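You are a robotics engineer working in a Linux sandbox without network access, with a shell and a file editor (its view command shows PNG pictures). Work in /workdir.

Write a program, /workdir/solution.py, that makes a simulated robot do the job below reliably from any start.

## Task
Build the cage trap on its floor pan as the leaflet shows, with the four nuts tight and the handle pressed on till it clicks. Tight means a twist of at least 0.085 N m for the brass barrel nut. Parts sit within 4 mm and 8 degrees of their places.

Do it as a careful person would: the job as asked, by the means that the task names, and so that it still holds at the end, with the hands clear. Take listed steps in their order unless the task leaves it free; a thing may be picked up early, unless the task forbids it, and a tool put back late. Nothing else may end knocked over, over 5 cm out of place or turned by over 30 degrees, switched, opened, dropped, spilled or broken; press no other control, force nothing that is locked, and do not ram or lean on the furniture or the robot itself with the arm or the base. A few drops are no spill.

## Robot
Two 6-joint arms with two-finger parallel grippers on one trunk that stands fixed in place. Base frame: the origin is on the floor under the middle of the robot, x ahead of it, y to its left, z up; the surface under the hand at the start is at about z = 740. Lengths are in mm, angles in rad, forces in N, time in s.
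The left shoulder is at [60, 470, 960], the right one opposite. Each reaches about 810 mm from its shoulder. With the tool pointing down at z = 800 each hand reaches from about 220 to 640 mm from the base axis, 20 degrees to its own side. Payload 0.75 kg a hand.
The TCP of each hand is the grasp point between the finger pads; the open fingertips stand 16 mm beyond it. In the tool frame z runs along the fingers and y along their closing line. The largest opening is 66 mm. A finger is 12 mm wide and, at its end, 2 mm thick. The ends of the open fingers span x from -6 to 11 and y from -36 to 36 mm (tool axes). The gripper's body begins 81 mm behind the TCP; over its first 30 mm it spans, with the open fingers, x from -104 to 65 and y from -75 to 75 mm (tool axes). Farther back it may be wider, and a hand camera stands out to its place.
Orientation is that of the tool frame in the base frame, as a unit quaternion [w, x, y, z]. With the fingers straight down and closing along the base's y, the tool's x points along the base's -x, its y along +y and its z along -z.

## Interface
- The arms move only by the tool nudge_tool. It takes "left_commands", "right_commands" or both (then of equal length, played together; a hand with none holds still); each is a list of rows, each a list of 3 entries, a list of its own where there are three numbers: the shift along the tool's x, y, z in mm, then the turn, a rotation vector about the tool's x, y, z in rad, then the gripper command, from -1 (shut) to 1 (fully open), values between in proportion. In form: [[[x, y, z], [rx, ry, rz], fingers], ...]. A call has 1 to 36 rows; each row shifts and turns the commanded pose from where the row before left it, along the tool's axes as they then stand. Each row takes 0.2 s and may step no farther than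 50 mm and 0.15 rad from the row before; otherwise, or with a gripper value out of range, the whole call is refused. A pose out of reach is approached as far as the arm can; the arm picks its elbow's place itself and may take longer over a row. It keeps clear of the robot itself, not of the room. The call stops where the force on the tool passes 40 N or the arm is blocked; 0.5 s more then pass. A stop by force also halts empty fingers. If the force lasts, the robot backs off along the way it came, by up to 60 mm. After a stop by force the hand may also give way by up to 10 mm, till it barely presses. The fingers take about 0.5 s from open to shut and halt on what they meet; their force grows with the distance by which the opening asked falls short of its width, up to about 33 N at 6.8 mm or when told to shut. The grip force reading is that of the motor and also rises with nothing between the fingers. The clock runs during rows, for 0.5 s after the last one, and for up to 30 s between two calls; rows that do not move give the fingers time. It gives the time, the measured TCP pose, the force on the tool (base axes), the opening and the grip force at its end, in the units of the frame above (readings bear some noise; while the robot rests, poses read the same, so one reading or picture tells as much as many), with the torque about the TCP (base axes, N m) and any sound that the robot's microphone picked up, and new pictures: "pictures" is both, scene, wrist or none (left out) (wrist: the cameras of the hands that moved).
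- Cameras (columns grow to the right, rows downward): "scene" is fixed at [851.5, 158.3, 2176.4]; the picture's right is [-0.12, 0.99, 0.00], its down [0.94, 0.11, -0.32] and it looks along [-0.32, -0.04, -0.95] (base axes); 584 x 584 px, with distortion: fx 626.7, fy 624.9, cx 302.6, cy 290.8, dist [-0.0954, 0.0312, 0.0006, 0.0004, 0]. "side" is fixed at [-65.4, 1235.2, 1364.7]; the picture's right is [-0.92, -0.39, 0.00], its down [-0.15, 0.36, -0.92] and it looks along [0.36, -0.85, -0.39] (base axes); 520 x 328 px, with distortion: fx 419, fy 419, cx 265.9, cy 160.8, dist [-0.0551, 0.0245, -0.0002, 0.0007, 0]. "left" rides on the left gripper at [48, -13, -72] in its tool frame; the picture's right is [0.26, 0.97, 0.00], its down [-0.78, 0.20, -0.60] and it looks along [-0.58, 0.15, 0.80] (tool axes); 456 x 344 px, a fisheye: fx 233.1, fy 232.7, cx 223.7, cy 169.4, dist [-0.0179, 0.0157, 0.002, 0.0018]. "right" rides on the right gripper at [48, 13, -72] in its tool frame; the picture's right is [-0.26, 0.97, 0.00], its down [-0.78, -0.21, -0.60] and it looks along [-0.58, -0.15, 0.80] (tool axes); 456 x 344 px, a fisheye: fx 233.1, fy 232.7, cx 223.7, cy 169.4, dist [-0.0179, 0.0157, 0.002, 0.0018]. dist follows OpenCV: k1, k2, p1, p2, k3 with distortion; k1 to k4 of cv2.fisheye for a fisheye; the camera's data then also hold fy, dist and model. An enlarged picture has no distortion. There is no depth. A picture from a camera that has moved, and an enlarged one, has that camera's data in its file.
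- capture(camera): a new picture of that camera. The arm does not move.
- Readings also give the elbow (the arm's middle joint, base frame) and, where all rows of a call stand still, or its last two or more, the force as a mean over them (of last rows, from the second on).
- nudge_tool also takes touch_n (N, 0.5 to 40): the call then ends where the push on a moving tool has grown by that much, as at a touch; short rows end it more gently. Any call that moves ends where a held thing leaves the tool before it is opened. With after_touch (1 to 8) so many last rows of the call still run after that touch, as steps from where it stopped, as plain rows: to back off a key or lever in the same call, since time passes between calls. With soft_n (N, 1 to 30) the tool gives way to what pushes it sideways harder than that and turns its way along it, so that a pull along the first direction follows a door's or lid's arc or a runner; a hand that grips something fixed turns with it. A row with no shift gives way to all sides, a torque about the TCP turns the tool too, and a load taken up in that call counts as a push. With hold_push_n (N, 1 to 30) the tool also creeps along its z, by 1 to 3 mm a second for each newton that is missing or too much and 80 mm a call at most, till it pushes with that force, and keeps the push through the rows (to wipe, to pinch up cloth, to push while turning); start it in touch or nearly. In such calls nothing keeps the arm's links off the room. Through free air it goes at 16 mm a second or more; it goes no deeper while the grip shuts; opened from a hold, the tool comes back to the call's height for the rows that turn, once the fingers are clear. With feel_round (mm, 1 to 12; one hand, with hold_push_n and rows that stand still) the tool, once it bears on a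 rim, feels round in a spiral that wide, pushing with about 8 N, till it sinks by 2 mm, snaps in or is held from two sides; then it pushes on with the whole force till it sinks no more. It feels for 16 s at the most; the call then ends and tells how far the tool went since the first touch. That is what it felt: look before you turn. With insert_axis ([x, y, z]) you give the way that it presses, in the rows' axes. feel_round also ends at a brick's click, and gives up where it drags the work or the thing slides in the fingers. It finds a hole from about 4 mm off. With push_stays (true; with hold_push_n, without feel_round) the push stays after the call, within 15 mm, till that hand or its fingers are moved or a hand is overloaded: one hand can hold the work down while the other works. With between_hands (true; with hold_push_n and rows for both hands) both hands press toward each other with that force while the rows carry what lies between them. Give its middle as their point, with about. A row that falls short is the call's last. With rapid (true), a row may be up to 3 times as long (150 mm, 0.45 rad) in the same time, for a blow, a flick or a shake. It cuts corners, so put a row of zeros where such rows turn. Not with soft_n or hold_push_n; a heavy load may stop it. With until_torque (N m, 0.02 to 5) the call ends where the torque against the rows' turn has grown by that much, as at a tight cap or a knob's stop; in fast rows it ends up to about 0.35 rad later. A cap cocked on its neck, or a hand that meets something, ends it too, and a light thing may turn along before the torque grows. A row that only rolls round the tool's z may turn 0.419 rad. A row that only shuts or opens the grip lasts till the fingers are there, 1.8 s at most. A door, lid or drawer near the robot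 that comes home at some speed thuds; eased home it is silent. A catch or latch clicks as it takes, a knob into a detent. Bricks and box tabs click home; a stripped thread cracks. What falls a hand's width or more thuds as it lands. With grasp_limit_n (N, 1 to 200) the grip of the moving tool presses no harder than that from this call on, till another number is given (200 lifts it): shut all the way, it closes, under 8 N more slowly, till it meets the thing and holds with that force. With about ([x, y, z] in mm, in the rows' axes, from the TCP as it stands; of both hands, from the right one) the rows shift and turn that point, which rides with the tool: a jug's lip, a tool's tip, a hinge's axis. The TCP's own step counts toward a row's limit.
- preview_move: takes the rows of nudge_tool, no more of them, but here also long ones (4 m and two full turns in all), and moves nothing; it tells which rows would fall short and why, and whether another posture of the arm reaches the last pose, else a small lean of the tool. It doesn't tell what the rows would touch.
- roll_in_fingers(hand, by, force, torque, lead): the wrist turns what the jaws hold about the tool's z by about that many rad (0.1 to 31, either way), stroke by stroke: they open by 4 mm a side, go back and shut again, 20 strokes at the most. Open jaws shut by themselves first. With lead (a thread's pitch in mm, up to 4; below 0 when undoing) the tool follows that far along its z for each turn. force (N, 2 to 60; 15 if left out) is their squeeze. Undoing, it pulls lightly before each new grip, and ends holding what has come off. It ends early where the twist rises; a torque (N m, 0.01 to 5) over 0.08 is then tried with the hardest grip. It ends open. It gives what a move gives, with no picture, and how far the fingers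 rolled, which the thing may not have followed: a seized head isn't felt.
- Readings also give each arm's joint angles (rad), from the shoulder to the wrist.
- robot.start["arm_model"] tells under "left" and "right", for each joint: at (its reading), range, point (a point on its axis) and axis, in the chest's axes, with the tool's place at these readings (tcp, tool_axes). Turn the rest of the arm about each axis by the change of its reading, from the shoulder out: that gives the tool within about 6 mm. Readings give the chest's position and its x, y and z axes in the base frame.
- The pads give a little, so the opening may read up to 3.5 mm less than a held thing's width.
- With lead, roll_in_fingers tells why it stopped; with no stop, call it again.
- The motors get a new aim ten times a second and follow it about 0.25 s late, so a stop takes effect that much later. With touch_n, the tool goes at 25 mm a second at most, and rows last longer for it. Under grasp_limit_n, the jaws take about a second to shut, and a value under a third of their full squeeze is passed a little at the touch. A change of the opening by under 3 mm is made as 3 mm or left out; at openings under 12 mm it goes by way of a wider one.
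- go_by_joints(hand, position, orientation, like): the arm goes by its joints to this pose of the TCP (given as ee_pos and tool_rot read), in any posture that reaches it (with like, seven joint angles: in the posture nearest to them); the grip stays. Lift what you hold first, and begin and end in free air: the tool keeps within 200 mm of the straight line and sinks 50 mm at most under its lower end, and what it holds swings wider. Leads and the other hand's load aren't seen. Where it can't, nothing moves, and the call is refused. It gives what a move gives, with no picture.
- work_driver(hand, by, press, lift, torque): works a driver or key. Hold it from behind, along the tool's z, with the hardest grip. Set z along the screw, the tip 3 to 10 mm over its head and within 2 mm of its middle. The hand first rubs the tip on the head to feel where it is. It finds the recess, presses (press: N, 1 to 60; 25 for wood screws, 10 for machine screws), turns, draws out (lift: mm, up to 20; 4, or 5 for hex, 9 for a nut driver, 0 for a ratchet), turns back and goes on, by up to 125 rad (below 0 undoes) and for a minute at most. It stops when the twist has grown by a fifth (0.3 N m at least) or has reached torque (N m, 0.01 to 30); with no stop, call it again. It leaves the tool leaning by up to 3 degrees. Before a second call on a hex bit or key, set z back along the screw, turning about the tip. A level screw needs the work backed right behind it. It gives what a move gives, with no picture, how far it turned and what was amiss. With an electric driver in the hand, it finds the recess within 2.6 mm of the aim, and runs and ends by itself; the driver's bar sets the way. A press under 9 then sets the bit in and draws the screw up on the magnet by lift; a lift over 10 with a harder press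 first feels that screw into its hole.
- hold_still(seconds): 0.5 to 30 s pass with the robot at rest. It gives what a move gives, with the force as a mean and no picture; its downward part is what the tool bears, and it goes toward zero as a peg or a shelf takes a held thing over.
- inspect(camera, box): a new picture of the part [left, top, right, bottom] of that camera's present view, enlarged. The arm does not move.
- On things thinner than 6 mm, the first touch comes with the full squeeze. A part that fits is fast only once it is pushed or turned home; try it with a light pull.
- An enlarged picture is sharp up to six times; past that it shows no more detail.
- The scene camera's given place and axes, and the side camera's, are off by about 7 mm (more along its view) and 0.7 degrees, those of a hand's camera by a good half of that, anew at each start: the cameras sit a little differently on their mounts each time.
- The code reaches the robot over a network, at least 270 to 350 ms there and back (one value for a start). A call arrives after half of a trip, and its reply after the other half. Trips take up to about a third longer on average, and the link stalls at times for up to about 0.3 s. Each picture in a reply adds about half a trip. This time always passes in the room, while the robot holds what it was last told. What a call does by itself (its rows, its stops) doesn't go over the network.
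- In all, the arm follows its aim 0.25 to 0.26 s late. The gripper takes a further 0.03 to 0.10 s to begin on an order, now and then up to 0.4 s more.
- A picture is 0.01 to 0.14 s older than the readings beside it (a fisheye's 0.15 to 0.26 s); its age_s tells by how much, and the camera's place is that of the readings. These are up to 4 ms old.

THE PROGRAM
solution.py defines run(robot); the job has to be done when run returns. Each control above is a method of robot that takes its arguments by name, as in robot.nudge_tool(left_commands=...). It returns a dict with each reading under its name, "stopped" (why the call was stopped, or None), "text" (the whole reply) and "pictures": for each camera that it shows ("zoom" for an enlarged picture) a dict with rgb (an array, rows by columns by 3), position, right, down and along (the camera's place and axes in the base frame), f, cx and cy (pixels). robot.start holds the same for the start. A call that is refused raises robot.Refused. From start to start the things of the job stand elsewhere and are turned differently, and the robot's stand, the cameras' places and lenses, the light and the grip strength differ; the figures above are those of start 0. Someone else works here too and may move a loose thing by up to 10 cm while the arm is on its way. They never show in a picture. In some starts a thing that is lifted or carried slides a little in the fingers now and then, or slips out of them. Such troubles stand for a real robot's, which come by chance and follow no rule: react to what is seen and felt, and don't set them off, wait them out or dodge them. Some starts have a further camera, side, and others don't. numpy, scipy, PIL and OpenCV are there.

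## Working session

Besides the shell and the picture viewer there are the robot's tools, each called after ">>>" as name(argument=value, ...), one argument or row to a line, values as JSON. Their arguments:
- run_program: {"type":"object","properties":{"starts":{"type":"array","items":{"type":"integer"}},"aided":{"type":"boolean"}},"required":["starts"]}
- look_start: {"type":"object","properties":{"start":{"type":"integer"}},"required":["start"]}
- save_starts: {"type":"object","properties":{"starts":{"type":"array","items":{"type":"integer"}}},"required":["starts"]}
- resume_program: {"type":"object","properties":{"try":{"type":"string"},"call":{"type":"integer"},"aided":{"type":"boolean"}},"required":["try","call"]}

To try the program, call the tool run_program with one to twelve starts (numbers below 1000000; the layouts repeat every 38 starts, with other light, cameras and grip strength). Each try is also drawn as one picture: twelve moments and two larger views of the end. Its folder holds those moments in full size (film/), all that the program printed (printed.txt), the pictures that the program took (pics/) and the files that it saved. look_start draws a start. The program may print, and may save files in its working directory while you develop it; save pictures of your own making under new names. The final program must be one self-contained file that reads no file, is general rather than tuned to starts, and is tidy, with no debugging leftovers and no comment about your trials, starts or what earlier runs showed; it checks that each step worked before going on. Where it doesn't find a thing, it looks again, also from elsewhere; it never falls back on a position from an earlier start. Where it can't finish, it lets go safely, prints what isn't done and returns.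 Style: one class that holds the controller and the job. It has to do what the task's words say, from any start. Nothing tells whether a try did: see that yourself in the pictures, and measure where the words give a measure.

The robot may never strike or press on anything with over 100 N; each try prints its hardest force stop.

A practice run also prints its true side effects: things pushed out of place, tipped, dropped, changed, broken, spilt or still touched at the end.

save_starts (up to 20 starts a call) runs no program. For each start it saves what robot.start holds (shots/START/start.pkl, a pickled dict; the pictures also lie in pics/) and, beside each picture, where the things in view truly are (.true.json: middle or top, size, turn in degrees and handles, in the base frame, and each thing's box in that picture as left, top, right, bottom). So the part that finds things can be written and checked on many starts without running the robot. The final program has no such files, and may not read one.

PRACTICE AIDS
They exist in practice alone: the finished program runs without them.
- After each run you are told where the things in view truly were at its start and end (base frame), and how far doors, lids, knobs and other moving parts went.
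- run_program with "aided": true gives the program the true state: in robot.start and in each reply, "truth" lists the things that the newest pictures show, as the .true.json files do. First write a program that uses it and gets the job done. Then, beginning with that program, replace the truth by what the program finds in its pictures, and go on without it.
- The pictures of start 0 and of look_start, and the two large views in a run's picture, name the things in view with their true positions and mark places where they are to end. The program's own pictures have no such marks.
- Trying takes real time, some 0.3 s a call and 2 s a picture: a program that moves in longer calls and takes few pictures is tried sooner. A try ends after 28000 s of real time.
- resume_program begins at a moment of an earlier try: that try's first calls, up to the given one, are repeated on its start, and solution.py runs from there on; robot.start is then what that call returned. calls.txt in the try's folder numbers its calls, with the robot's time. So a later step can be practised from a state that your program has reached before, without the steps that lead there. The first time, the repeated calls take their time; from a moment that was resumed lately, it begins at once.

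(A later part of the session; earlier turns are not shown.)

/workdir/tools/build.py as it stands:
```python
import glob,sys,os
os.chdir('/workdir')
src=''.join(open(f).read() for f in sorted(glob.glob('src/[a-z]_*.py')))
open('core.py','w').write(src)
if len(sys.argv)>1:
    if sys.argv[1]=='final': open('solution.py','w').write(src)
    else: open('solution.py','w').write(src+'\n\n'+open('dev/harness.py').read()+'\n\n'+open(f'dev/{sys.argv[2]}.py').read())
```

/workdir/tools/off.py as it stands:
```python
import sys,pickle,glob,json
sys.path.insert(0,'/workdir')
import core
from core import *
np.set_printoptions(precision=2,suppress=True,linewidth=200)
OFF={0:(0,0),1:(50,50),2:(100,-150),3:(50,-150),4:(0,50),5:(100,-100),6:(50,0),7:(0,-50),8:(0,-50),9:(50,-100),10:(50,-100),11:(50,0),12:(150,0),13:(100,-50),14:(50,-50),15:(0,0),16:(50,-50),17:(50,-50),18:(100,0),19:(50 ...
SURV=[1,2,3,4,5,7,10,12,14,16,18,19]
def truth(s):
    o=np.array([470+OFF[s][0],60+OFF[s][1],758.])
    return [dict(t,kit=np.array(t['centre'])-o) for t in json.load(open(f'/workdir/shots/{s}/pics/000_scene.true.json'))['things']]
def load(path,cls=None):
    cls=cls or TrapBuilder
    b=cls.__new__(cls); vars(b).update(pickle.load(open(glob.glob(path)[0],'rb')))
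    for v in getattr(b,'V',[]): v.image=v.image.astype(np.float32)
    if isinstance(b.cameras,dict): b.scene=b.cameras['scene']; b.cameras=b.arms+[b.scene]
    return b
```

```bash
cd /workdir; cat src/h_job.py
```

```text
    # ------------------------------------------------------------ handling

    def make_way(self, arm, postures):
        """Parks the other arm if it is idle and near these postures."""
        other = self.other(arm)
        if not other.held and self.clearance(arm, postures, self.arm_solids(other), WIDE, 21, True).min() < 20:
            self.park(other)

    def take(self, arm, part, hold):
        """Looks at a part from close by, then shuts the fingers on it."""
        giver, solids, expected = self.holder(part), self.kit_solids(part) + self.scenery, part.pose @ approach(hold).pose
        play = next((play for play in PLAYS if self.fits(arm, part.shape, part, approach(hold), play, solids)), 12)
        postures = self.solve(arm, self.stations(expected, 0, approach(hold).steep))
        self.make_way(arm, postures)
        self.travel(arm, postures[0], hold.width + play)
        if giver:
            self.gauge(giver)
        else:
            self.locate(part, [arm])
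        goal = part.pose @ approach(hold).pose
        if not (is_near(expected, goal, 3, 0.05) or is_near(expected, goal, 10, 0.15)
                and self.fits(arm, part.shape, part, varied(approach(hold), room=approach(hold).room - 2), play, solids)):
            raise RuntimeError(f"the {part.shape.name} has shifted")
        self.glide(arm, backed(goal, BACK / 2, approach(hold).steep))
        self.glide(arm, goal, 10)
        self.settle(arm, goal, 1.6)
        self.shut(arm, hold.width, part.shape.squeeze)
        # The pads centre and square the part; it keeps only its offset in their plane.
        offset = between(shift(PINCH), inv(self.tool(arm)) @ goal @ shift(PINCH)) * IN_PADS
        arm.held, arm.grip, arm.width = part, motion(offset, PINCH) @ inv(hold.pose), hold.width
        arm.skew = between(shift(PINCH), inv(hold.pose) @ approach(hold).pose @ shift(PINCH))

    def locate(self, part, cameras):
        """Measures where a resting part is, and forgets its place if it is gone."""
        in_slot = spread([1, 2, 0.3], [0.05, 0.005, 0.015], part.pose)
        priors = (in_slot, in_slot) if part.shape.slotted and part.entry else (self.resting_prior(part.pose, 0.3), SHOVE)
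        if not self.observe(part, cameras, *priors, apply(part.pose, part.shape.paint.mean(0))):
            part.pose, part.entry = None, 0
            raise RuntimeError(f"the {part.shape.name} is not where it was")

    def gauge(self, arm):
        """Measures how the held part sits in the fingers, and tells whether it has stayed put there."""
        part, tool, before = arm.held, self.tool(arm), arm.grip
        skew = np.kron(np.eye(2), tool[:3, :3]) @ arm.skew
        if not self.observe(part, self.arms, spread([1.5, 0.5, 1.5], [0.008, 0.04, 0.012], tool),
                            spread([7, 0, 7], [0, 0.2, 0], tool) + 0.4 * np.outer(skew, skew), apply(tool, PINCH)):
            raise RuntimeError(f"the {part.shape.name} is not to be seen in the {arm.name} hand")
        arm.grip = inv(self.tool(arm)) @ part.pose
        return is_near(inv(before), inv(arm.grip), 3.5, 0.08)

    def feel_round(self, arm, goal, radius):
        """Circles and twists the held part a little round a pose, so that it finds its way in."""
        phase = np.linspace(0, 1, 14)[1:]
        angle = self.random.uniform(0, 2 * np.pi) + 13 * phase
        twist = np.sin(0.6 * angle) / max(abs(arm.held.shape.corners[:, :2]).max(), 30)
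        steps = radius * np.sqrt(abs(np.sin(np.pi * phase)))[:, None] * np.c_[
            np.cos(angle), np.sin(angle), np.zeros((len(phase), 3)), twist]
        self.follow(arm, self.solve(arm, motion(steps, goal[:3, 3]) @ goal @ inv(arm.grip)), touching=True)

    @staticmethod
    def zigzag(form, ledge, side=1, scale=1.0):
        """The poses that take a panel's lower corners past a ledge and into their grooves, one after the other."""
        across, first, second = np.transpose([(-2.5, 4, 14), (-2.5, -0.5, 9.5), (-2.5, -5, 5), (0, -5.5, 4.5),
                                              (2, -6, 4), (2, -6.5, 0), (2, -7, -3.5), (1, -8, -7), (0, -9, -9)])
        return (ledge @ shift(np.c_[side * across, 0 * across, scale * (first + second) / 2])
                @ turn(Y, side * scale * (second - first) / np.ptp(form.corners[:, X])))

    def offer(self, arm, place):
        """Brings the held part to its entry, and a panel on into its grooves."""
        form, entry = arm.held.shape, rise(place.entry) @ place.pose
        tools = (self.zigzag(form, entry) if form.slotted else [rise(3) @ entry]) @ inv(arm.grip)
        self.glide(arm, tools[0], 8)
        if place.entry:
            self.settle(arm, tools[0], np.array([1, 1, 2.5]) + 0.5 * form.slotted, apply(arm.grip, form.corners[::2]))
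        if form.slotted:
            self.follow(arm, self.solve(arm, tools[1:]), touching=True)

    def lower(self, arm, place):
        """Lowers the held part into its place, feeling round where it sticks."""
        part, form, grip, stalls, inside = arm.held, arm.held.shape, arm.grip, 0, place.entry < 13

        def heights():
            return (apply(part.pose, form.corners) - apply(place.pose, form.corners))[:, Z]

        def is_inside():
            self.gauge(arm)
            play = 3.5 if heights().mean() < place.entry - 6 else 11
            if np.ptp(heights()) > 8 + 100 * form.lean or not is_near(
                    rise(heights().mean()) @ place.pose, part.pose, play, 0.1 + form.lean):
                raise RuntimeError(f"the {form.name} has missed its way in")
            if norm((arm.grip - grip)[:3, Z]) > 0.25:
                raise RuntimeError(f"the {form.name} has turned in the fingers")
            return heights().max() < place.entry - 3

        while heights().mean() > 2.2:
            inside = inside or (heights().mean() < place.entry - 6 and is_inside())
            stride = 15 if inside and place.entry > 20 else 6
            aim = max(heights().mean() - stride, 0 if place.drop else -2.8)
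            self.glide(arm, rise(aim) @ place.pose @ inv(arm.grip), 8, touching=True)
            if heights().mean() > max(aim + (5 if stride > 6 and aim > 0 else 2.8), 2.2):
                stalls += 1
                if stalls > 7:
                    raise RuntimeError(f"the {form.name} sticks {heights().mean():.0f} mm above its place")
                inside = is_inside() or inside
                if form.slotted:
                    ledge = rise(heights().max()) @ place.pose @ shift([0, (0, 0, 2, -2)[stalls // 2], 0])
                    poses = self.zigzag(form, ledge, (-1) ** stalls, 0.7)
                    self.follow(arm, self.solve(arm, np.r_[poses[:1], poses] @ inv(arm.grip)), touching=True)
                else:
                    self.feel_round(arm, rise(max(heights().mean() - 3, aim)) @ place.pose, 1.2 + 0.4 * stalls)
        if place.entry and norm(between(place.pose, part.pose)[:2]) > 5.5:
            raise RuntimeError(f"the {form.name} has come down beside its place")

    def put(self, arm, place):
        """Puts the held part into a place, lets go and checks that it is there; one that has slid needs a new plan first."""
        part, entered = arm.held, self.is_entered(arm.held, place)
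        postures = self.solve(arm, self.stations(place.pose @ inv(arm.grip), self.lift(place)))
        self.make_way(arm, postures)
        if not entered:
            self.travel(arm, postures[-1])
        self.watch(self.other(arm), apply(part.pose, part.shape.paint), self.tool(arm)[:3, Y], keep_off=postures[:3:2])
        if not self.gauge(arm):
            return
        try:
            if entered:
                self.glide(arm, rise(part.pose[Z, 3] - place.pose[Z, 3]) @ place.pose @ inv(arm.grip), touching=True)
            else:
                self.offer(arm, place)
            self.clicked = False
            self.lower(arm, place)
            if place.seat and part.shape.name == "handle":
                self.press(arm, place)
                place.seat.part = part
        except RuntimeError:
            self.follow(arm, arm.joints[None], touching=True)
            self.glide(arm, rise(place.pose[Z, 3] + self.lift(place) - part.pose[Z, 3]) @ self.tool(arm), touching=True)
            raise
        self.loosen(arm, arm.width + 10)
        part.pose, part.entry = rise(-place.drop) @ place.pose, place.entry + place.drop
        self.back_off(arm)
        if not self.observe(part, self.arms, spread(1, 0.015), spread([4, 4, 4 + place.drop / 3], 0.1)):
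            raise RuntimeError(f"the {part.shape.name} is not to be seen where it was put")
        if place.seat:
            if not is_near(rise(-place.drop) @ place.pose, part.pose, *SEATED):
                raise RuntimeError(f"the {part.shape.name} does not sit as it should")
            place.seat.part = part

    @staticmethod
    def is_entered(part, place):
        """Whether a part is already on the rod or in the grooves that lead to a place."""
        offset = between(place.pose, part.pose)
        return (norm(offset[:2]) < 2.5 and offset[Z] < place.entry - 8
                and norm(part.pose[:3, Z] - place.pose[:3, Z]) < 0.04)

    def press(self, arm, place):
        """Pushes the held part straight down, harder and harder, till it clicks."""
        for force in (14, 28, 38, 46, 54):  # friction takes over a third of it
            if not self.clicked:
                posture = self.solve(arm, rise(arm.held.pose[Z, 3] - place.pose[Z, 3]) @ place.pose @ inv(arm.grip))
                torque = gravity_torque(posture, -force / 9.81)
                push = np.clip(5 * (torque - gravity_torque(posture, 0)), -1, 1)
                with contextlib.suppress(RuntimeError):  # a stop by force may come with the click
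                    self.send(arm, np.linspace(arm.command, posture - SAG * torque - push * STICTION, 4)[1:])
        if not self.clicked:
            raise RuntimeError(f"the {arm.held.shape.name} has not clicked")

    def carry(self, move):
        """Makes a planned move: takes the part up if need be, then puts it down or hands it over."""
        part, arm = move.part, move.arm
        if not arm.held:
            self.take(arm, part, move.hold)
            self.glide(arm, rise(5 if self.is_entered(part, move.place) else self.lift(part)) @ self.tool(arm), touching=True)
            part.entry = 0
        if move.place.aloft:
            posture = self.solve(arm, move.place.pose @ inv(arm.grip))
            self.make_way(arm, posture)
            self.travel(arm, posture)
            self.take(self.other(arm), part, move.next_hold)
            self.loosen(arm, arm.width + 14)
            self.back_off(arm)
        else:
            self.put(arm, move.place)

    # ------------------------------------------------------------ nuts

    def best_stroke(self, seat):
        """The arm, the grasp and the angles of the clockwise stroke round a nut that turns it fastest, if there is one."""
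        solids, strokes = self.kit_solids() + self.scenery, []
        for arm, hold in itertools.product(self.arms, grasps(14, [(0, 0, 10.5)], [0], 60, depth=1)):
            angles = -np.arange(0, 4 * np.pi, 0.4 / (1 + 2.5 * abs(hold.pose[X, Z])))
            postures = self.solve(arm, seat @ turn(Z, angles) @ hold.pose, 0)
            free = (self.leeway(postures) > 0.08) & (abs(np.diff(postures, axis=0, prepend=9)).max(1) < 0.6)
            if free.any():
                free[free] = self.clearance(arm, postures[free], solids, 26, limit=1) > 0
            for is_free, run in itertools.groupby(range(len(free)), free.__getitem__):
                if is_free and (span := np.ptp(run := angles[list(run)])) > 0.8:
                    strokes.append((span / (len(run) + 9), arm, hold, run))
        return max(strokes, key=lambda stroke: stroke[0], default=())[1:]

    def wring(self, arm, tools):
        """Turns a nut through these tool poses with the hardest grip, and tells whether it has resisted.

        A tight nut shows in the twist about its axis, and in the jaws riding up and down on its knurls.
        """
        self.settle(arm, tools[0], 1.3)
        self.shut(arm, 14, 200)
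        twists, openings = [], []
        for tool in tools[1:]:
            self.follow(arm, self.solve(arm, tool)[None], touching=True)
            force, torque = (self.reply[arm.name + key] for key in ("_ft_force", "_wrist_torque"))
            twists.append((torque - np.cross(tool[:3, :3] @ PINCH, force) / 1000)[Z])
            openings.append(arm.opening)
        self.follow(arm, self.solve(arm, tools[-2::-1]), 26)
        return max(twists) > TIGHT and np.ptp(openings) > 0.15 and min(openings) > 11

    def spin(self, arm, tools, sink, height, way):
        """Screws a nut from a height down by a way (mm) with a light grip, in strokes that sink by so much each."""
        self.settle(arm, rise(max(height, 0)) @ tools[0], 2)
        heights = height - sink * (np.arange(np.ceil(way / sink))[:, None] + np.linspace(0, 1, len(tools)))
        strokes = self.solve(arm, rise(heights.clip(0) - 0.5) @ tools)
        self.follow(arm, np.concatenate([strokes[:, 1:], strokes[:, -2::-1]], 1).reshape(-1, 6),
                    np.tile(np.repeat([0, 26], len(tools) - 1), len(strokes)), touching=True, grasp_limit_n=8)
        self.synchronise(arm, self.at_ease(arm))

    def tighten(self, part, rod):
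        """Runs a nut down its rod, then turns it tight."""
        seat = shift([*rod, NUT_SEAT])
        if not (stroke := self.best_stroke(seat)):
            raise RuntimeError("no hand can turn the nut")
        arm, hold, angles = stroke
        postures = self.solve(arm, seat @ turn(Z, angles[::2]) @ hold.pose)

        def measure():
            self.observe(part, self.arms, spread([0.4, 0.4, 1.5], 0.01), spread([1, 1, 2], 0))
            return apply(part.pose, part.shape.middle)[Z] - part.shape.middle[Z] - NUT_SEAT

        self.make_way(arm, postures)
        self.travel(arm, self.solve(arm, rise(30) @ self.tool(arm, postures[0])), 26)
        self.watch(self.other(arm), apply(rise(12) @ part.pose, part.shape.corners), np.zeros(3), elevations=(0.1, 0.45),
                   keep_off=postures)
        height = measure()
        seat[:2, 3] += np.clip(apply(part.pose, part.shape.middle)[:2] - rod, -1.5, 1.5)
        tools = seat @ turn(Z, angles) @ hold.pose
        self.glide(arm, rise(height) @ tools[0], 10)
        datum, way = max(height - THREAD, 0), 0
        for _ in range(9):
            if way < 1.9 and height < 1.6 and self.wring(arm, seat @ turn(Z, angles[0] - np.linspace(0, 0.8, 8)) @ hold.pose):
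                self.glide(arm, rise(30) @ self.tool(arm))
                self.synchronise(arm, self.at_ease(arm))
                return
            way = np.clip(height - datum + 0.3, 0.4, 1.9)
            self.spin(arm, tools, np.ptp(angles) * PITCH / (2 * np.pi), height, way)
            height = measure()
        raise RuntimeError("the nut does not get tight")

    # ------------------------------------------------------------ the board

    def is_too_far(self, seat):
        """Whether the board has to come nearer, and still may, for the hands to work at a seat."""
        if self.board_start[X, 3] > DRAW - 10 or min(arm.base[X, 3] for arm in self.arms) > -490:
            return False
        form, goals, solids, self.daring = seat.shape, self.goals(seat), self.kit_solids() + self.scenery, DARING[0]
        if seat.part:
            return form.name == "nut" and not self.best_stroke(rise(-THREAD) @ seat.pose)
        return seat.moves + seat.failures > 7 or not any(
            self.fits(self.arms[a], form, goals[k], form.grasps[g], 10, solids)
            for a, k, g in ranked(self.efforts(form, goals, form.grasps, form.lean)))

    def grip_board(self, arm):
        """Grips a rack, a peg or the foot of a post at the arm's own end of the board."""
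        holds, place, solids = list(self.jig.shape.grasps), site(0, 0, 0), self.kit_solids() + self.scenery
        for part in self.spares():
            holds += placed(part.pose, grasps(20, [(0, -3, 18)], (0, 180), 75)) * (part.entry == PEG_TOP)
        for a, _, g in ranked(self.efforts(self.jig.shape, [place], holds, 0, 0.1)):
            goal, width = holds[g].pose, holds[g].width
            if self.arms[a] is arm and arm.side * goal[Y, 3] > 290 and self.fits(arm, self.jig.shape, place, holds[g], 14, solids):
                self.travel(arm, self.solve(arm, backed(goal, BACK, 0)), width + 14)
                self.glide(arm, goal, 10)
                self.settle(arm, goal, 1.6)
                self.shut(arm, width, 200)
                return self.tool(arm)
        raise RuntimeError(f"the {arm.name} hand finds no hold on the board")

    def draw_board(self):
        """Draws the board a little nearer with both hands, once the parts that lie beside it have been put onto it."""
        strays = [part for part in self.spares() if self.holder(part) or apply(part.pose, part.shape.skin)[:, Z].min() < -5]
        if move := self.clearing_move(sorted(strays, key=lambda part: not self.holder(part))):
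            self.carry(move)
            return
        if strays:
            raise RuntimeError(f"the {strays[0].shape.name} cannot be put onto the board")
        grips, leads = [self.grip_board(arm) for arm in self.arms], np.zeros(2)
        ways = [DRAW - (self.board_start @ grip - grip)[X, 3] for grip in grips]

        def moves():
            return np.array([(self.tool(arm) - grip)[:3, 3] for arm, grip in zip(self.arms, grips)]) * [1, 1, 0]

        try:
            while (rests := ways + moves()[:, X]).max() > 3 and rests.min() > -2 and (leads + moves()[:, X]).max() < 25:
                leads[a := rests.argmax()] += 3
                self.follow(self.arms[a], self.solve(self.arms[a], shift([[-leads[a], 0, 0]]) @ grips[a]), touching=True)
        finally:
            self.rebase(shift(-moves().mean(0)))
        for arm in self.arms:
            self.loosen(arm, arm.opening + 14)
        for arm in self.arms:
            self.back_off(arm)
            self.watch(arm, SPIKES, np.zeros(3), (300, 400), (0.8, 1.3), stay=False)
        self.track_jig(self.arms, 0)

    # ------------------------------------------------------------ the job

    def prepare(self):
        self.find_jig()
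        for arm in self.arms:
            self.calibrate(arm)
            self.park(arm)
        self.survey()

    def is_cut_off(self, part):
        """Whether the trap, once built, would keep the hands from a loose part."""
        if part.home or distance([TRAP], part.pose[None, :3, 3], 150.0)[0] > 140:
            return False
        seat, scenery = next(seat for seat in self.seats[::-1] if seat.shape is part.shape), self.scenery
        self.scenery = scenery + [TRAP]
        move = self.plan(part, self.goals(seat), makeshifts=[])
        self.scenery = scenery
        return not move or move.cost > 5

    def clearing_move(self, parts):
        """A move that brings one of these parts toward a handy place, or None."""
        for part, self.daring in itertools.product(parts, DARING):
            if move := self.plan_aside(part):
                return move
        return None

    def next_move(self, seat):
        """The move that best brings on the filling of a seat, or clears the way for it."""
        spares = self.spares(seat.shape)
        in_the_way = [arm.held for arm in self.arms if arm.held and arm.held.shape is not seat.shape]
        if seat.shape.name == "corner post" and len(spares) == len(RODS) and seat.moves < 8:
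            in_the_way += [part for part in self.spares() if not self.holder(part) and self.is_cut_off(part)]
        held = [part for part in spares if self.holder(part)]
        detour = -10 if held and seat.failures % 4 == 3 and seat.just_failed else 3 + 2 * seat.moves
        if not held and (move := self.clearing_move(in_the_way)):
            return move
        for self.daring in DARING:
            if moves := list(filter(None, (self.plan(part, self.goals(seat), detour) for part in held or spares))):
                return min(moves, key=lambda move: move.cost - 9 * self.is_entered(move.part, seat)
                           + 7 * is_upright(move.part.pose))
            if move := next(filter(None, map(self.plan_aside, held or spares)), None):
                return move
        raise RuntimeError(f"there is no way to bring the {seat.shape.name} to its place")

    def advance(self, seat):
        """Takes the next step toward having a seat's part fast in it."""
        self.track_jig([self.scene])
        if not seat.part:
            self.seek(seat.shape)
        if self.is_too_far(seat):
            self.draw_board()
        elif not seat.part:
            self.carry(self.next_move(seat))
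        else:
            if seat.shape.name == "nut":
                self.tighten(seat.part, seat.pose[:2, 3])
            seat.done = True

    def recover(self):
        """Takes stock after a failed step: what has left a hand has to be sought anew, and empty hands draw back."""
        for arm in self.arms:
            self.synchronise(arm, self.at_ease(arm))
            if arm.held and arm.opening < max(arm.width - 6, 0.9):
                lost, arm.held = arm.held, None
                lost.pose, lost.entry = lost.pose if self.holder(lost) else None, 0
            if not arm.held and not arm.jaws:
                self.loosen(arm, arm.opening + 10)
            if not arm.held and self.clearance(arm, arm.joints, self.obstacles(arm), arm.opening)[0] < 8:
                self.back_off(arm)

    def assemble(self):
        """Fills the seats in their order, trying again after whatever goes wrong."""
        while seat := next((seat for seat in self.seats if not seat.done), None):
            if seat.failures > 11 or seat.moves > 16:
                raise RuntimeError(f"the {seat.shape.name} does not get to its place")
            self.whim = 0.5 * seat.failures
            try:
                self.advance(seat)
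                seat.moves, seat.just_failed = seat.moves + 1, False
            except RuntimeError as error:
                print(f"Trying again, since {error}.")
                seat.failures, seat.just_failed = seat.failures + 1, True
                with contextlib.suppress(RuntimeError):
                    self.recover()

    def withdraw(self):
        """Sets aside whatever the hands still hold, and brings them clear of the work."""
        for arm in self.arms * 5:
            with contextlib.suppress(RuntimeError, self.robot.Refused):
                self.recover()
                if arm.held and (move := self.plan_aside(arm.held)):
                    self.carry(move)
                else:
                    self.park(arm)

    def build(self):
        try:
            self.prepare()
            self.assemble()
        except (RuntimeError, self.robot.Refused) as error:
            print(f"Stopped, since {error}. Not done: {', '.join(seat.shape.name for seat in self.seats if not seat.done)}.")
        if self.scenery:
            self.withdraw()


def run(robot):
    TrapBuilder(robot).build()
```

```bash
cd /workdir; which py-spy; cat tools/mock.py
```

```text
"""Kinematic mock: planner, routing and reach on given layouts (no physics, no pictures)."""
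from off import *
import time,traceback,os
VERB=os.environ.get('V')
class Robot:
    class Refused(Exception): pass
    def __init__(s):
        s.q={'left':np.array([.8,-.25,1.85,0,1.5,0]),'right':np.array([-.8,-.25,1.85,0,1.5,0])}; s.cmd={k:chain(v)[-1] for k,v in s.q.items()}; s.open={'left':66,'right':66}; s.t=0; s.n=0; s.width=0; s.pics=0
        s.start=s.reply(); s.start['pictures']={k:dict(position=[0,0,0],right=[1,0,0],down=[0,1,0],along=[0,0,1]) for k in('scene','left','right')}
    def reply(s):
        r=dict(stopped=None,heard='snap',t=s.t)
        for k,q in s.q.items():
            sd=1 if k=='left' else -1; T=shift([60,470*sd,960])@chain(q)[-1]
            r[k+'_ee_pos']=T[:3,3]; r[k+'_tool_rot']=np.roll(Rotation.from_matrix(T[:3,:3]).as_quat(),1); r[k+'_joint angles']=np.insert(q*[-sd,1,1,-sd,1,-sd],2,0); r[k+'_opening']=s.open[k]
            r[k+'_ft_force']=r[k+'_wrist_torque']=[0,0,0]; r[k+'_finger_force']=30
        return r
    def nudge_tool(s,left_commands=None,right_commands=None,rapid=False,**kw):
        for k,rows in(('left',left_commands),('right',right_commands)):
            for d,w,g in rows or []:
                assert norm(d)<=50*(1+2*rapid) and norm(w)<=.15*(1+2*rapid) and abs(g)<=1 and len(rows)<=36,(d,w,g)
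                s.cmd[k]=s.cmd[k]@motion(np.r_[d,w]); c=unchain(s.cmd[k]); tq=gravity_torque(c,0.02); c=c+SAG*tq; f=STICTION+STICTION_GAIN*abs(tq)
                assert abs(c-s.q[k]).max()<1.0,(c,s.q[k])
                s.q[k]=np.clip(s.q[k],c-f,c+f); o=max((g+1)*33,s.width-1) if g>-1 or s.open[k]>s.width else s.open[k]
                if g==-1 and 'grasp_limit_n' not in kw: o=s.open[k]
                s.t+=.2+.4*(o!=s.open[k] and not any(d)); s.open[k]=o
        s.t+=.85; s.n+=1; return s.reply()
class B(TrapBuilder):
    def observe(self,part,cams,*a): self.robot.pics+=len(cams); self.robot.t+=.5*len(cams); return True
    def shut(self,arm,width,sq): self.robot.width=width; super().shut(arm,width,sq)
    def survey(self): raise RuntimeError('survey')
    def track_jig(self,*a): pass
    def draw_board(self): self.trace+=' DRAW'; super().draw_board(); self.trace+='%.0f'%self.board_start[0,3]
    def synchronise(self,arm,q): pass
    def next_move(self,seat):
        if seat is not getattr(self,'cur',None):
            self.trace+=', ' if getattr(self,'cur',None) and self.cur.shape is seat.shape else ' |'+seat.shape.name.split()[-1][:4]; self.cur=seat
        t=time.process_time(); m=super().next_move(seat); self.tplan+=time.process_time()-t; part=m.part
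        self.trace+=f" {m.arm.name[0].upper()}{'' if m.place.seat else 'air' if m.place.aloft else 'down'}{m.place.drop or ''}{'~%.2f/%.1f'%(norm(between(m.hold.pose,m.hold.approach.pose)[3:]),m.hold.approach.room) if m.hold.approach else ''}"+('' if part.shape is seat.shape else f'[{part.shape.name}]')
        if VERB: print('   plan',part.shape.name,m.arm.name,'cost %.1f'%m.cost,'cpu %.1f'%(time.process_time()-t),'pinch',apply(m.hold.pose,PINCH),'z',(part.pose@m.hold.pose)[:3,2],'->',m.place.pose[:3,3],(m.place.pose@m.hold.pose)[:3,2],self.solve(m.arm,m.place.pose@m.hold.pose))
        return m
    def route(self,*a,**k):
        t=time.process_time(); r=super().route(*a,**k); self.troute+=time.process_time()-t; return r
    tplan=troute=0
    def tighten(self,part,rod):
        part.pose=rise(NUT_SEAT+8-apply(part.pose,part.shape.middle)[2])@part.pose; super().tighten(part,rod)
    flip=True
    def wring(self,*a): super().wring(*a); self.flip=not self.flip; return self.flip
    def best_stroke(self,seat):
        r=super().best_stroke(seat)
        if not r or sys._getframe(1).f_code.co_name!="tighten": return r
        self.trace+=f" ({r[0].name[0]}{np.ptp(r[2]):.1f}/{np.degrees(np.arccos(-r[1].pose[2,2])):.0f})"; return r
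    def recover(self):
        e=f' ERR[{sys.exc_info()[1]}]'.replace('there is no way to bring the ','no way ').replace(' to its place','')
        if 'no way' in e and not self.trace.rstrip('+').endswith(e) and os.environ.get('WHY'): why(self,next(s for s in self.seats if not s.done))
        self.trace+='+' if self.trace.rstrip('+').endswith(e) else e
        if VERB: traceback.print_exc()
        if os.environ.get('DUMP'):
            tb=sys.exc_info()[2]
            while tb.tb_next: tb=tb.tb_next
            pickle.dump((self,{k:v for k,v in tb.tb_frame.f_locals.items() if isinstance(v,(np.ndarray,Record,float,int))}),open(os.environ['DUMP'],'wb')); sys.exit()
        super().recover()
def room(b,arm,form,place,hold,play,solids):
    solids=solids+placed(place.pose,form.solids)
    q=b.solve(arm,b.stations(place.pose@hold.pose,b.lift(place),hold.steep)); pts,g=b.hand_points(arm,hold.width+play); out=[]
    for i,qq in enumerate(q):
        P=apply(b.tool(arm,qq),pts); d=distance(solids,P)-g; k=d.argmin(); out.append((round(float(d[k]),1),i,pts[k],P[k]))
    return round(float(min(b.clearance(arm,q,solids,hold.width+play,limit=1).min(),100*b.leeway(q).min())),1),min(out,key=lambda o:o[0]),round(float(b.leeway(q).min()),2)
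def why(b,seat):
    form=seat.shape; part=b.spares(form)[0]; solids=b.kit_solids(part)+b.scenery
    print('WHY',form.name,part.pose[:3,3],'z',part.pose[:3,2],'y',part.pose[:3,1])
    for pl,lean in((part,LEAN),(b.goals(seat)[len(form.drops)-1],form.lean)):
        e=b.efforts(form,[pl],form.grasps,lean); rs=[(room(b,b.arms[a],form,pl,form.grasps[g],7,solids),int(a),(pl.pose@form.grasps[g].pose)[:3,2],apply(form.grasps[g].pose,PINCH)) for a,_,g in ranked(e)]
        print('   reachable',len(rs),'min shortfall',[shortfall(inv(a.base)@pl.pose@np.array([g.pose for g in form.grasps])).min().round() for a in b.arms])
        for r in sorted(rs,key=lambda r:-r[0][0])[:2]: print('     ',r)
def loose_for(s,b,rng):
    L=pickle.load(open('/workdir/v/loose2.pkl','rb'))
    if s in (1,2,4,7,10,14,16,19): return L[s]
    out=[]
    if s<20:
        for t in truth(s):
            for n in('nut','bait cup'):
                if t['name'].endswith(n): out.append((n,shift([*t['kit'][:2],float(ground(t['kit']))])))
    return out
def trial(s,off=None):
    rng=np.random.default_rng(s); r=Robot(); b=B(r); dx,dy=off or OFF[s%20]; to_kit=shift([-470.-dx,-60-dy,-758]); b.scenery=ROOM+placed(to_kit,STAND); b.trace=''
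    st=load('/workdir/runs/014_start1/state/*cal.pkl')
    for a,o in zip(b.arms,st.arms):
        a.base=to_kit@a.nominal_base@motion(rng.normal(0,[6,6,6,.005,.005,.005])); a.zero=rng.normal(0,[.015,.008,.01,.045,.03,.05]); a.mount=o.nominal_mount
    L=loose_for(s,b,rng)
    for p in b.parts:
        k=next((k for k,(n,_) in enumerate(L) if n==p.shape.name),None)
        if p.pose is None and k is not None: p.pose=L.pop(k)[1]
    for p in b.parts:
        while p.pose is None:
            far=rng.random()<.2 and p.shape.name!='nut'
            xy=[rng.uniform(85,150),rng.uniform(-150,150)] if far else [rng.uniform(-225,-30),rng.uniform(-430,60)]
            rests=p.shape.rests; edge=ground(np.array(xy))<0
            R=turn(Z,rng.uniform(0,7))@(np.eye(4) if not edge or rng.random()<.4 else turn(Y,rng.choice([-1,1])*np.pi/2) if p.shape.name!='bait cup' else np.eye(4))
            T=shift([*xy,0])@R@shift(-p.shape.paint.mean(0)); P=apply(T,p.shape.skin)
            if len(set(ground(apply(T,p.shape.paint))))>1: continue
            T=rise((ground(P)-P[:,2]).max())@T
            if apply(T,p.shape.skin)[:,2].min()<ground(np.array(xy))+1 and distance(b.kit_solids()[1:]+ROOM[1:],apply(T,p.shape.skin)).min()>14: p.pose=T
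    t0=time.time(); ok=True
    for a in b.arms: b.note(r.reply()); a.command=a.joints; b.park(a)
    while True:
        try: b.assemble(); break
        except RuntimeError as e:
            ok=False; b.trace+=f' FAIL[{e}]'; seat=next(s for s in b.seats if not s.done)
            p=seat.part or next((a.held for a in b.arms if a.held),None) or b.spares(seat.shape)[0]; p.pose=seat.pose; seat.part=p; seat.done=True
            for a in b.arms: a.held=None; b.loosen(a,66)
    print(s,(dx,dy),'OK' if ok else 'FAILED',f'sim {r.t:.0f} calls {r.n} pics {r.pics} cpu {time.time()-t0:.0f} plan {b.tplan:.0f} route {b.troute:.0f}',b.trace,flush=True)
if __name__=='__main__':
    for a in sys.argv[1:]:
        v=[int(x) for x in a.split(',')]; trial(v[0],v[1:] or None)which: no py-spy in (/usr/local/sbin:/usr/local/bin:/usr/sbin:/usr/bin:/sbin:/bin)
```

```bash
cd /workdir; cat src/g_plan.py src/e_calib.py
```

```text
    # ------------------------------------------------------------ planning

    def holder(self, part):
        return next((arm for arm in self.arms if arm.held is part), None)

    @staticmethod
    def stations(tools, lift, steep=0.0):
        """The tool's poses on its way in to a grip, and up again with the part."""
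        return np.stack([backed(tools, BACK, steep), backed(tools, BACK / 3, steep), tools,
                         rise(lift / 3) @ tools, rise(lift) @ tools])

    @staticmethod
    def lift(place):
        return 0 if place.aloft else place.entry + HOVER

    @staticmethod
    def goals(seat):
        """The places at which a part may be let go so as to end in a seat."""
        return [Record(pose=rise(drop) @ seat.pose @ like, entry=seat.entry - drop, aloft=False, drop=drop,
                       cost=drop / 8, seat=seat) for like in seat.shape.likes for drop in seat.shape.drops]

    def efforts(self, form, places, holds, lean, slack=0.0):
        """How awkward each arm finds each grasp at each place; infinite if it takes more lean or leaves less slack."""
        poses = np.array([hold.pose for hold in holds])
        tools = np.array([place.pose for place in places])[:, None] @ poses
        entries, costs = np.transpose([(place.entry, place.cost) for place in places])[..., None]
        off_centre = norm((apply(poses, PINCH) - form.middle)[:, :2], axis=1)
        costs = costs + [hold.cost for hold in holds] + off_centre / 100 + tools[..., Z, Z] + 1
        efforts = np.full((2,) + costs.shape, np.inf)
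        some = (tools[..., Z, :3] @ skin(PALM, 999).T).min(-1) + tools[..., Z, 3] > TABLE
        for arm, effort in zip(self.arms * int(some.any()), efforts):
            stations = np.stack([tools[some], (rise(entries + 4) @ tools)[some]])
            leeway = self.leeway(self.solve(arm, stations, lean)).min(0)
            strain = 0.15 / np.clip(leeway + 0.05, 0.05, 0.6) + shortfall(inv(arm.base) @ stations).max(0).clip(0) / 4
            effort[some] = np.where(leeway > slack, costs[some] + strain, np.inf)
        return efforts

    def fits(self, arm, form, place, hold, play, solids):
        """Whether the arm has room among solids to take or leave a part at a place, its jaws this much wider."""
        postures = self.solve(arm, self.stations(place.pose @ hold.pose, self.lift(place), hold.steep))
        throat = apply(self.tool(arm, postures[2]), THROAT * [1, hold.width + play, 1])
        return self.leeway(postures).min() > -0.01 and distance(solids, throat, 3.0).min() > 2 and all(
            self.clearance(arm, some, solids + placed(place.pose, form.solids), hold.width + play, limit=1).min()
            > hold.room - self.daring for some in (postures[2], postures))

    def can_pass(self, form, place, *grips):
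        """Whether two arms can hold a part at once, and each come and go, without touching."""
        for moving, still in itertools.permutations(grips):
            solids = self.arm_solids(still.arm, self.solve(still.arm, place.pose @ still.hold.pose), still.hold.width)
            if not self.fits(moving.arm, form, place, moving.hold, 20, grown(solids, 4)):
                return False
        return True

    def stopovers(self, part, count=120):
        """Random free places where a part can change its grasp: on the board, or in the air between the arms."""
        draw, form, solids = self.random.uniform, part.shape, self.kit_solids(part)[1:]
        headings, middle = turn(Z, draw(0, 2 * np.pi, count)), (self.arms[0].base + self.arms[1].base)[:3, 3] / 2
        tilts = turn(Y, draw(-2, 2, count) * (np.arange(count) % 2)) @ turn(Z, draw(0, 2 * np.pi, count))
        flying = shift(middle + draw((230, -130, 20), (390, 130, 110), (count, 3))) @ headings @ tilts @ shift(-form.middle)
        standing = shift(draw((-175, -400, 0), (-20, 210, 0), (count, 3))) @ headings
        kinds = [(flying, True, 0, 40)] + [(standing, False, 0, 14)] * (not form.slotted)
        if side := np.round(part.pose[Z, X]) * (not form.slotted):
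            kinds.append((standing @ rise(2 - (side * form.corners[:, X]).min()) @ turn(Y, -side * np.pi / 2), False, 2, 20))
        return [Record(pose=pose, entry=0, aloft=aloft, drop=drop, seat=None, cost=least / gap + drop)
                for poses, aloft, drop, least in kinds for pose in poses
                if (gap := distance(solids, apply(pose, form.skin[::1 + len(form.skin) // 400]), 50.0).min()) > least]

    def improvise(self, arm, part, solids, holds):
        """Grasps for a part that lies cramped or far away: some of one width, shifted and skewed bit by bit till they fit."""
        own, limits = placed(part.pose, part.shape.solids), np.array([4, 2, 3.5, 0.5, 0.2, 0.4])
        poses, opening = part.pose @ np.array([hold.pose for hold in holds]), holds[0].width + min(PLAYS)
        draw = self.random.uniform

        def rate(picks, steps, stations=(0, 1, 2, 4)):
            """The score and the room of each varied grasp; a step's last component is the steepness of the way in."""
            tools = poses[picks] @ motion(steps[:, :6] * limits, PINCH)
            postures = self.solve(arm, self.stations(tools, self.lift(part), 4 * steps[:, 6] ** 2))
            lack = shortfall(inv(arm.base) @ tools).clip(0) + 100 * (0.01 - self.leeway(postures).min(0)).clip(0)
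            gaps = distance(own, apply(tools, BITE.reshape(-1, 3) * [1, opening, 1]).reshape(-1, 3))
            bite = opening * (0.5 - gaps).clip(0, 1).reshape(-1, *BITE.shape[:2]).mean(2).max(1)
            lack += 1.5 * (holds[0].width - 1.5 - bite).clip(0)
            room = np.where(lack < 20, 1.0, -99)
            for station, some in itertools.product(stations, map(list, itertools.batched(np.flatnonzero(lack < 20), 200))):
                room[some] = room[some].clip(max=self.clearance(arm, postures[station, some], solids + own, opening, 1))
            return np.c_[room - lack - 0.5 * (steps ** 2).sum(1) * bool(stations), room]

        picks, steps = self.random.integers(len(holds), size=40000), draw(-1, 1, (40000, 7))
        steps = np.clip(steps * draw(0, 1.6, (len(steps), 1)) * [0.7, 0.5, 0.7, 1.5, 1, 1, 1], -1, 1)
        kept = np.argsort(shortfall(inv(arm.base) @ poses[picks] @ motion(steps[:, :6] * limits, PINCH)).clip(0))[:8000]
        for stations, count in (((), 3000), ((2,), 200)):
            kept = kept[np.argsort(-rate(picks[kept], steps[kept], stations)[:, 0])[:count]]
        picks, steps, ratings = picks[kept], steps[kept], rate(picks[kept], steps[kept])
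        for size in np.geomspace(0.3, 0.03, 14):
            order = np.argsort(-ratings[:, 0])
            distinct = order[np.sort(np.unique(picks[order], return_index=True)[1])[:8]]
            kept = np.r_[distinct, order[:10]]
            parents = np.tile(kept, 7)
            tries = np.clip(steps[parents] + self.random.normal(0, size, (len(parents), 7)), -1, 1)
            ratings = np.r_[ratings[kept], rate(picks[parents], tries)]
            picks, steps = picks[np.r_[kept, parents]], np.r_[steps[kept], tries]
        for pick, step, room in zip(picks[:len(distinct)], steps, (ratings[:, 1] - 0.8).clip(-6, 0)):
            hold, change = varied(holds[pick], room=room, cost=holds[pick].cost + 3 * step @ step - 2 * room), step[:6] * limits
            yield varied(hold, pose=hold.pose @ motion(change * IN_PADS, PINCH),
                         approach=varied(hold, pose=hold.pose @ motion(change, PINCH), steep=4 * step[6] ** 2))

    def plan(self, part, goals, detour=3.0, makeshifts=None):
        """A part's next move toward one of the goals, or None; it goes to a stopover if that saves this much effort."""
        form, holder, solids, room = part.shape, self.holder(part), self.kit_solids(part) + self.scenery, {}
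        holds = form.grasps + ([varied(form.grasps[0], pose=inv(holder.grip), width=holder.width, room=-1)]
                               if holder else makeshifts or [])
        if holder:
            starts = np.full((2, len(holds), 1), np.inf)
            starts[int(holder is self.arms[1]), -1] = 0
        else:
            starts = self.efforts(form, [part], list(map(approach, holds)), LEAN)[:, 0, :, None] + list(PLAYS.values())
        starts += self.whim * self.random.random((2, len(holds), 1))
        ends = self.efforts(form, goals, holds, form.lean).transpose(0, 2, 1)

        def has_room(a, hold, place, play):
            key = (a, play, hold.width, *(place.pose @ hold.pose).round(2).flat)
            if key not in room:
                room[key] = self.fits(self.arms[a], form, place, hold, play, solids)
            return room[key]

        @functools.cache
        def can_start(a, g, p):
            return holder or has_room(a, approach(holds[g]), part, list(PLAYS)[p])

        def can_end(a, g, k):
            return has_room(a, holds[g], goals[k], 10)

        def grips(costs, works, count):
            """The easiest grip that works, or so many of them, above all those that suit the way the part lies."""
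            found, tools = {}, part.pose @ np.array([hold.pose for hold in holds])[:, None]
            luck = self.random.exponential(1.5, (2, len(holds), 1)) + 8 * abs(tools[..., Z, Y]) + tools[..., Z, Z].clip(-0.6)
            for a, g, k in ranked(costs + (count > 1) * luck):
                if len(found) < count and (a, g) not in found and works(a, g, k):
                    found[a, g] = Record(arm=self.arms[a], hold=holds[g], cost=costs[a, g, k])
            return list(found.values())

        first = grips(starts, can_start, 1)
        if makeshifts is None and not (first and first[0].cost < 6):
            kinds = [list(kind) for _, kind in itertools.groupby(form.grasps, lambda hold: hold.width)]
            return self.plan(part, goals, detour, [hold for arm in self.arms for kind in kinds
                                                   for hold in self.improvise(arm, part, solids, kind)])
        last = first and grips(ends, can_end, 1)
        if not last:
            return None
        direct = next((Record(part=part, arm=self.arms[a], hold=holds[g], place=goals[k], cost=starts[a, g, p] + ends[a, g, k])
                       for a, g, p, k in ranked(starts[..., None] + ends[:, :, None])
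                       if can_start(a, g, p) and can_end(a, g, k)), None)
        cost = first[0].cost + last[0].cost + detour
        if direct and direct.cost < cost:
            return direct
        move = self.plan_stopover(part, grips(starts, can_start, 70), grips(ends, can_end, 70), solids)
        return varied(move, cost=cost) if move else direct

    def plan_stopover(self, part, firsts, seconds, solids):
        """The move to the best place where one of the first grips can change to one of the second, or None."""
        form, places, legs, hands, sides = part.shape, self.stopovers(part), [], [], []
        for grips in (firsts, seconds):
            holds = [grip.hold for grip in grips]
            sides.append(np.array([int(grip.arm is self.arms[1]) for grip in grips]))
            legs.append(self.efforts(form, places, holds, 0, 0.15)[sides[-1], :, np.arange(len(grips))].T
                        + [2 * grip.cost for grip in grips])
            hands.append(apply(np.array([hold.pose for hold in holds]), PINCH - grid([0], [0], (0, 40, 110))))
        gaps = (norm(hands[0][:, None] - hands[1], axis=-1) / (22, 55, 150)).min(-1)
        costs = legs[0][:, :, None] + legs[1][:, None]
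        costs[[place.aloft for place in places]] += np.where((gaps > 1) & (sides[0][:, None] != sides[1]), 4 / (1 + gaps), np.inf)

        @functools.cache
        def has_room(v, leg, k):
            grip = (firsts, seconds)[leg][k]
            return self.fits(grip.arm, form, places[v], grip.hold, 16, solids)

        passes = ((places[v], firsts[g], seconds[h]) for v, g, h in ranked(costs + self.random.exponential(1, costs.shape))[:20000]
                  if has_room(v, 0, g) and has_room(v, 1, h))
        for place, first, second in itertools.islice(passes, 1500):
            if not place.aloft or self.can_pass(form, place, first, second):
                return Record(part=part, arm=first.arm, hold=first.hold, place=place, next_hold=second.hold)
        return None

    def plan_aside(self, part):
        """The next move that brings a part to a handy place: back into its rack, or onto the board before the pan."""
        places = [place for place in self.stopovers(part, 400)
                  if not (place.aloft or place.drop) and place.pose[X, 3] < -125 and place.pose[Y, 3] < 50][:40]
        return self.plan(part, places + [varied(part.home, seat=None)] if part.home else places, 10)
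    def find_jig(self):
        """Swings the arms aside, searches the table for the jig and moves the origin of all poses to it."""
        for arm in self.arms:
            self.synchronise(arm, np.array([0.8 * arm.side, -0.25, 1.85, 0, 1.5, 0]))
        middle = shift([550, 0, 740 - TABLE])
        steps = grid(np.arange(-200, 201, 10), np.arange(-300, 301, 10), [0], [0], [0], np.arange(-0.4, 0.41, 0.04))
        for _ in range(3):
            view = self.look(self.scene, apply(middle, self.jig.shape.corners), 200)
            lines = [self.outline(view, self.jig.shape, middle, [])]
            motions = motion(steps, middle[:3, 3])
            scores = np.concatenate([self.rate(lines, batch, 2, 300) for batch in np.array_split(motions, 60)])
            guess = motions[scores.argmax()] @ middle
            fit = self.align([view], self.jig.shape, guess, spread([10, 10, 20], 0.02), [])
            if fit.match > 0.45:
                break
        else:
            raise RuntimeError("the jig is not to be seen")
        eye = self.scene.base[:3, 3]
        yaw = np.arctan2(fit.pose[Y, X], fit.pose[X, X])
        self.scenery = STAND
        self.rebase(shift(apply(inv(fit.pose), eye)) @ turn(Z, -yaw) @ shift(-eye))
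        self.scenery, self.board_start = self.scenery + ROOM, np.eye(4)

    def rebase(self, change):
        """Moves the robot, its cameras and the room in the kit frame."""
        self.scenery, self.board_start = placed(change, self.scenery), change @ self.board_start
        for camera in self.cameras:
            camera.base, camera.nominal_base = change @ camera.base, change @ camera.nominal_base
            camera.sightings = [(joints, change @ pose, weight) for joints, pose, weight in camera.sightings]
        self.note(self.reply)

    def track_jig(self, cameras, least=1.0):
        """Keeps the origin on the jig, in case that has moved by at least so much."""
        views = self.pictures(cameras, self.jig.shape.corners, 40)
        stayed, moved = (self.align(views, self.jig.shape, np.eye(4), spread([mm, mm, 0.01], [1e-5, 1e-5, mm / 400]),
                                    self.kit_solids(self.jig)) for mm in (0.02, 12))
        if moved.match > max(stayed.match + 0.04 * least, MATCH) and not is_near(moved.pose, np.eye(4), least, least / 250):
            self.rebase(inv(moved.pose))

    def vantages(self, arm, target, ranges, elevations, count=1500):
        """Random postures from which the hand's camera has a point ahead of the fingers."""
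        draw = self.random.uniform
        sights = (shift(target) @ turn(Z, draw(-np.pi, np.pi, count)) @ turn(Y, np.pi / 2 + draw(*elevations, count))
                  @ rise(-draw(*ranges, count)) @ turn(Z, draw(-np.pi, np.pi, count)))
        postures = self.solve(arm, sights @ turn(X, -0.38) @ inv(arm.mount))
        return postures[self.leeway(postures) > 0.1]

    def calibrate(self, arm):
        """Looks at the pan from postures that tell most about the arm's errors, till these are known."""
        pan = grid((-85, 85), (-145, 145), (0, 100))
        for _ in range(20):
            if len(arm.sightings) == 9:
                return
            postures = self.vantages(arm, [0, 0, 30], (250, 380), (0.6, 1.5))[:80]
            doubts = np.array([self.camera_doubt(arm, joints) for joints in postures])
            worth = np.linalg.slogdet(doubts + 4 * JITTER)[1] - 0.6 * abs(postures - arm.joints).max(1)
            margin = 50.0 if len(arm.sightings) < 3 else 25.0
            for joints in postures[np.argsort(-worth)]:
                room = self.clearance(arm, joints, self.obstacles(arm), WIDE, limit=margin + 1)[0]
                if room > margin and (stops := self.route(arm, joints, margin=margin)):
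                    self.traverse(arm, stops)
                    self.register([self.look(arm, pan)])
                    break
        raise RuntimeError(f"the {arm.name} arm could not be calibrated")
```

```bash
cd /workdir; kill -- -$(cat /tmp/bash_jobs.1000/ca18048630c7/pid); cat /tmp/bash_jobs.1000/ca18048630c7/stderr | tail; cat /tmp/a.txt; python3 tools/build.py; cd tools; V=1 OMP_NUM_THREADS=1 timeout -s INT 100 python3 mock.py 12 2>&1 | cut -c1-200 | tail -40
```

```text
Trying again, since the left hand finds no hold on the board.
Traceback (most recent call last):
  File "/workdir/tools/mock.py", line 114, in <module>
    v=[int(x) for x in a.split(',')]; trial(v[0],v[1:] or None)
                                      ~~~~~^^^^^^^^^^^^^^^^^^^^
  File "/workdir/tools/mock.py", line 106, in trial
    try: b.assemble(); break
         ~~~~~~~~~~^^
  File "/workdir/core.py", line 1875, in assemble
    self.advance(seat)
    ~~~~~~~~~~~~^^^^^^
  File "/workdir/core.py", line 1847, in advance
    if self.is_too_far(seat):
       ~~~~~~~~~~~~~~~^^^^^^
  File "/workdir/core.py", line 1752, in is_too_far
    return seat.moves + seat.failures > 7 or not any(
                                                 ~~~^
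  File "/workdir/core.py", line 1753, in <genexpr>
    self.fits(self.arms[a], form, goals[k], form.grasps[g], 10, solids)
    ~~~~~~~~~^^^^^^^^^^^^^^^^^^^^^^^^^^^^^^^^^^^^^^^^^^^^^^^^^^^^^^^^^^
  File "/workdir/core.py", line 1341, in fits
    return self.leeway(postures).min() > -0.01 and distance(solids, throat, 3.0).min() > 2 and all(
                                                                                               ~~~^
  File "/workdir/core.py", line 1342, in <genexpr>
    self.clearance(arm, some, solids + placed(place.pose, form.solids), hold.width + play, limit=1).min()
    ~~~~~~~~~~~~~~^^^^^^^^^^^^^^^^^^^^^^^^^^^^^^^^^^^^^^^^^^^^^^^^^^^^^^^^^^^^^^^^^^^^^^^^^^^^^^^^^
  File "/workdir/core.py", line 667, in clearance
    room = distance(solids, points.reshape(-1, 3), limit + 15).reshape(len(frames), -1) - gaps
           ~~~~~~~~^^^^^^^^^^^^^^^^^^^^^^^^^^^^^^^^^^^^^^^^^^^
  File "/workdir/core.py", line 135, in distance
    local = abs(poses[k, :3, :3].T @ (points[:, near] - centres[k, :, None]))
KeyboardInterrupt
```

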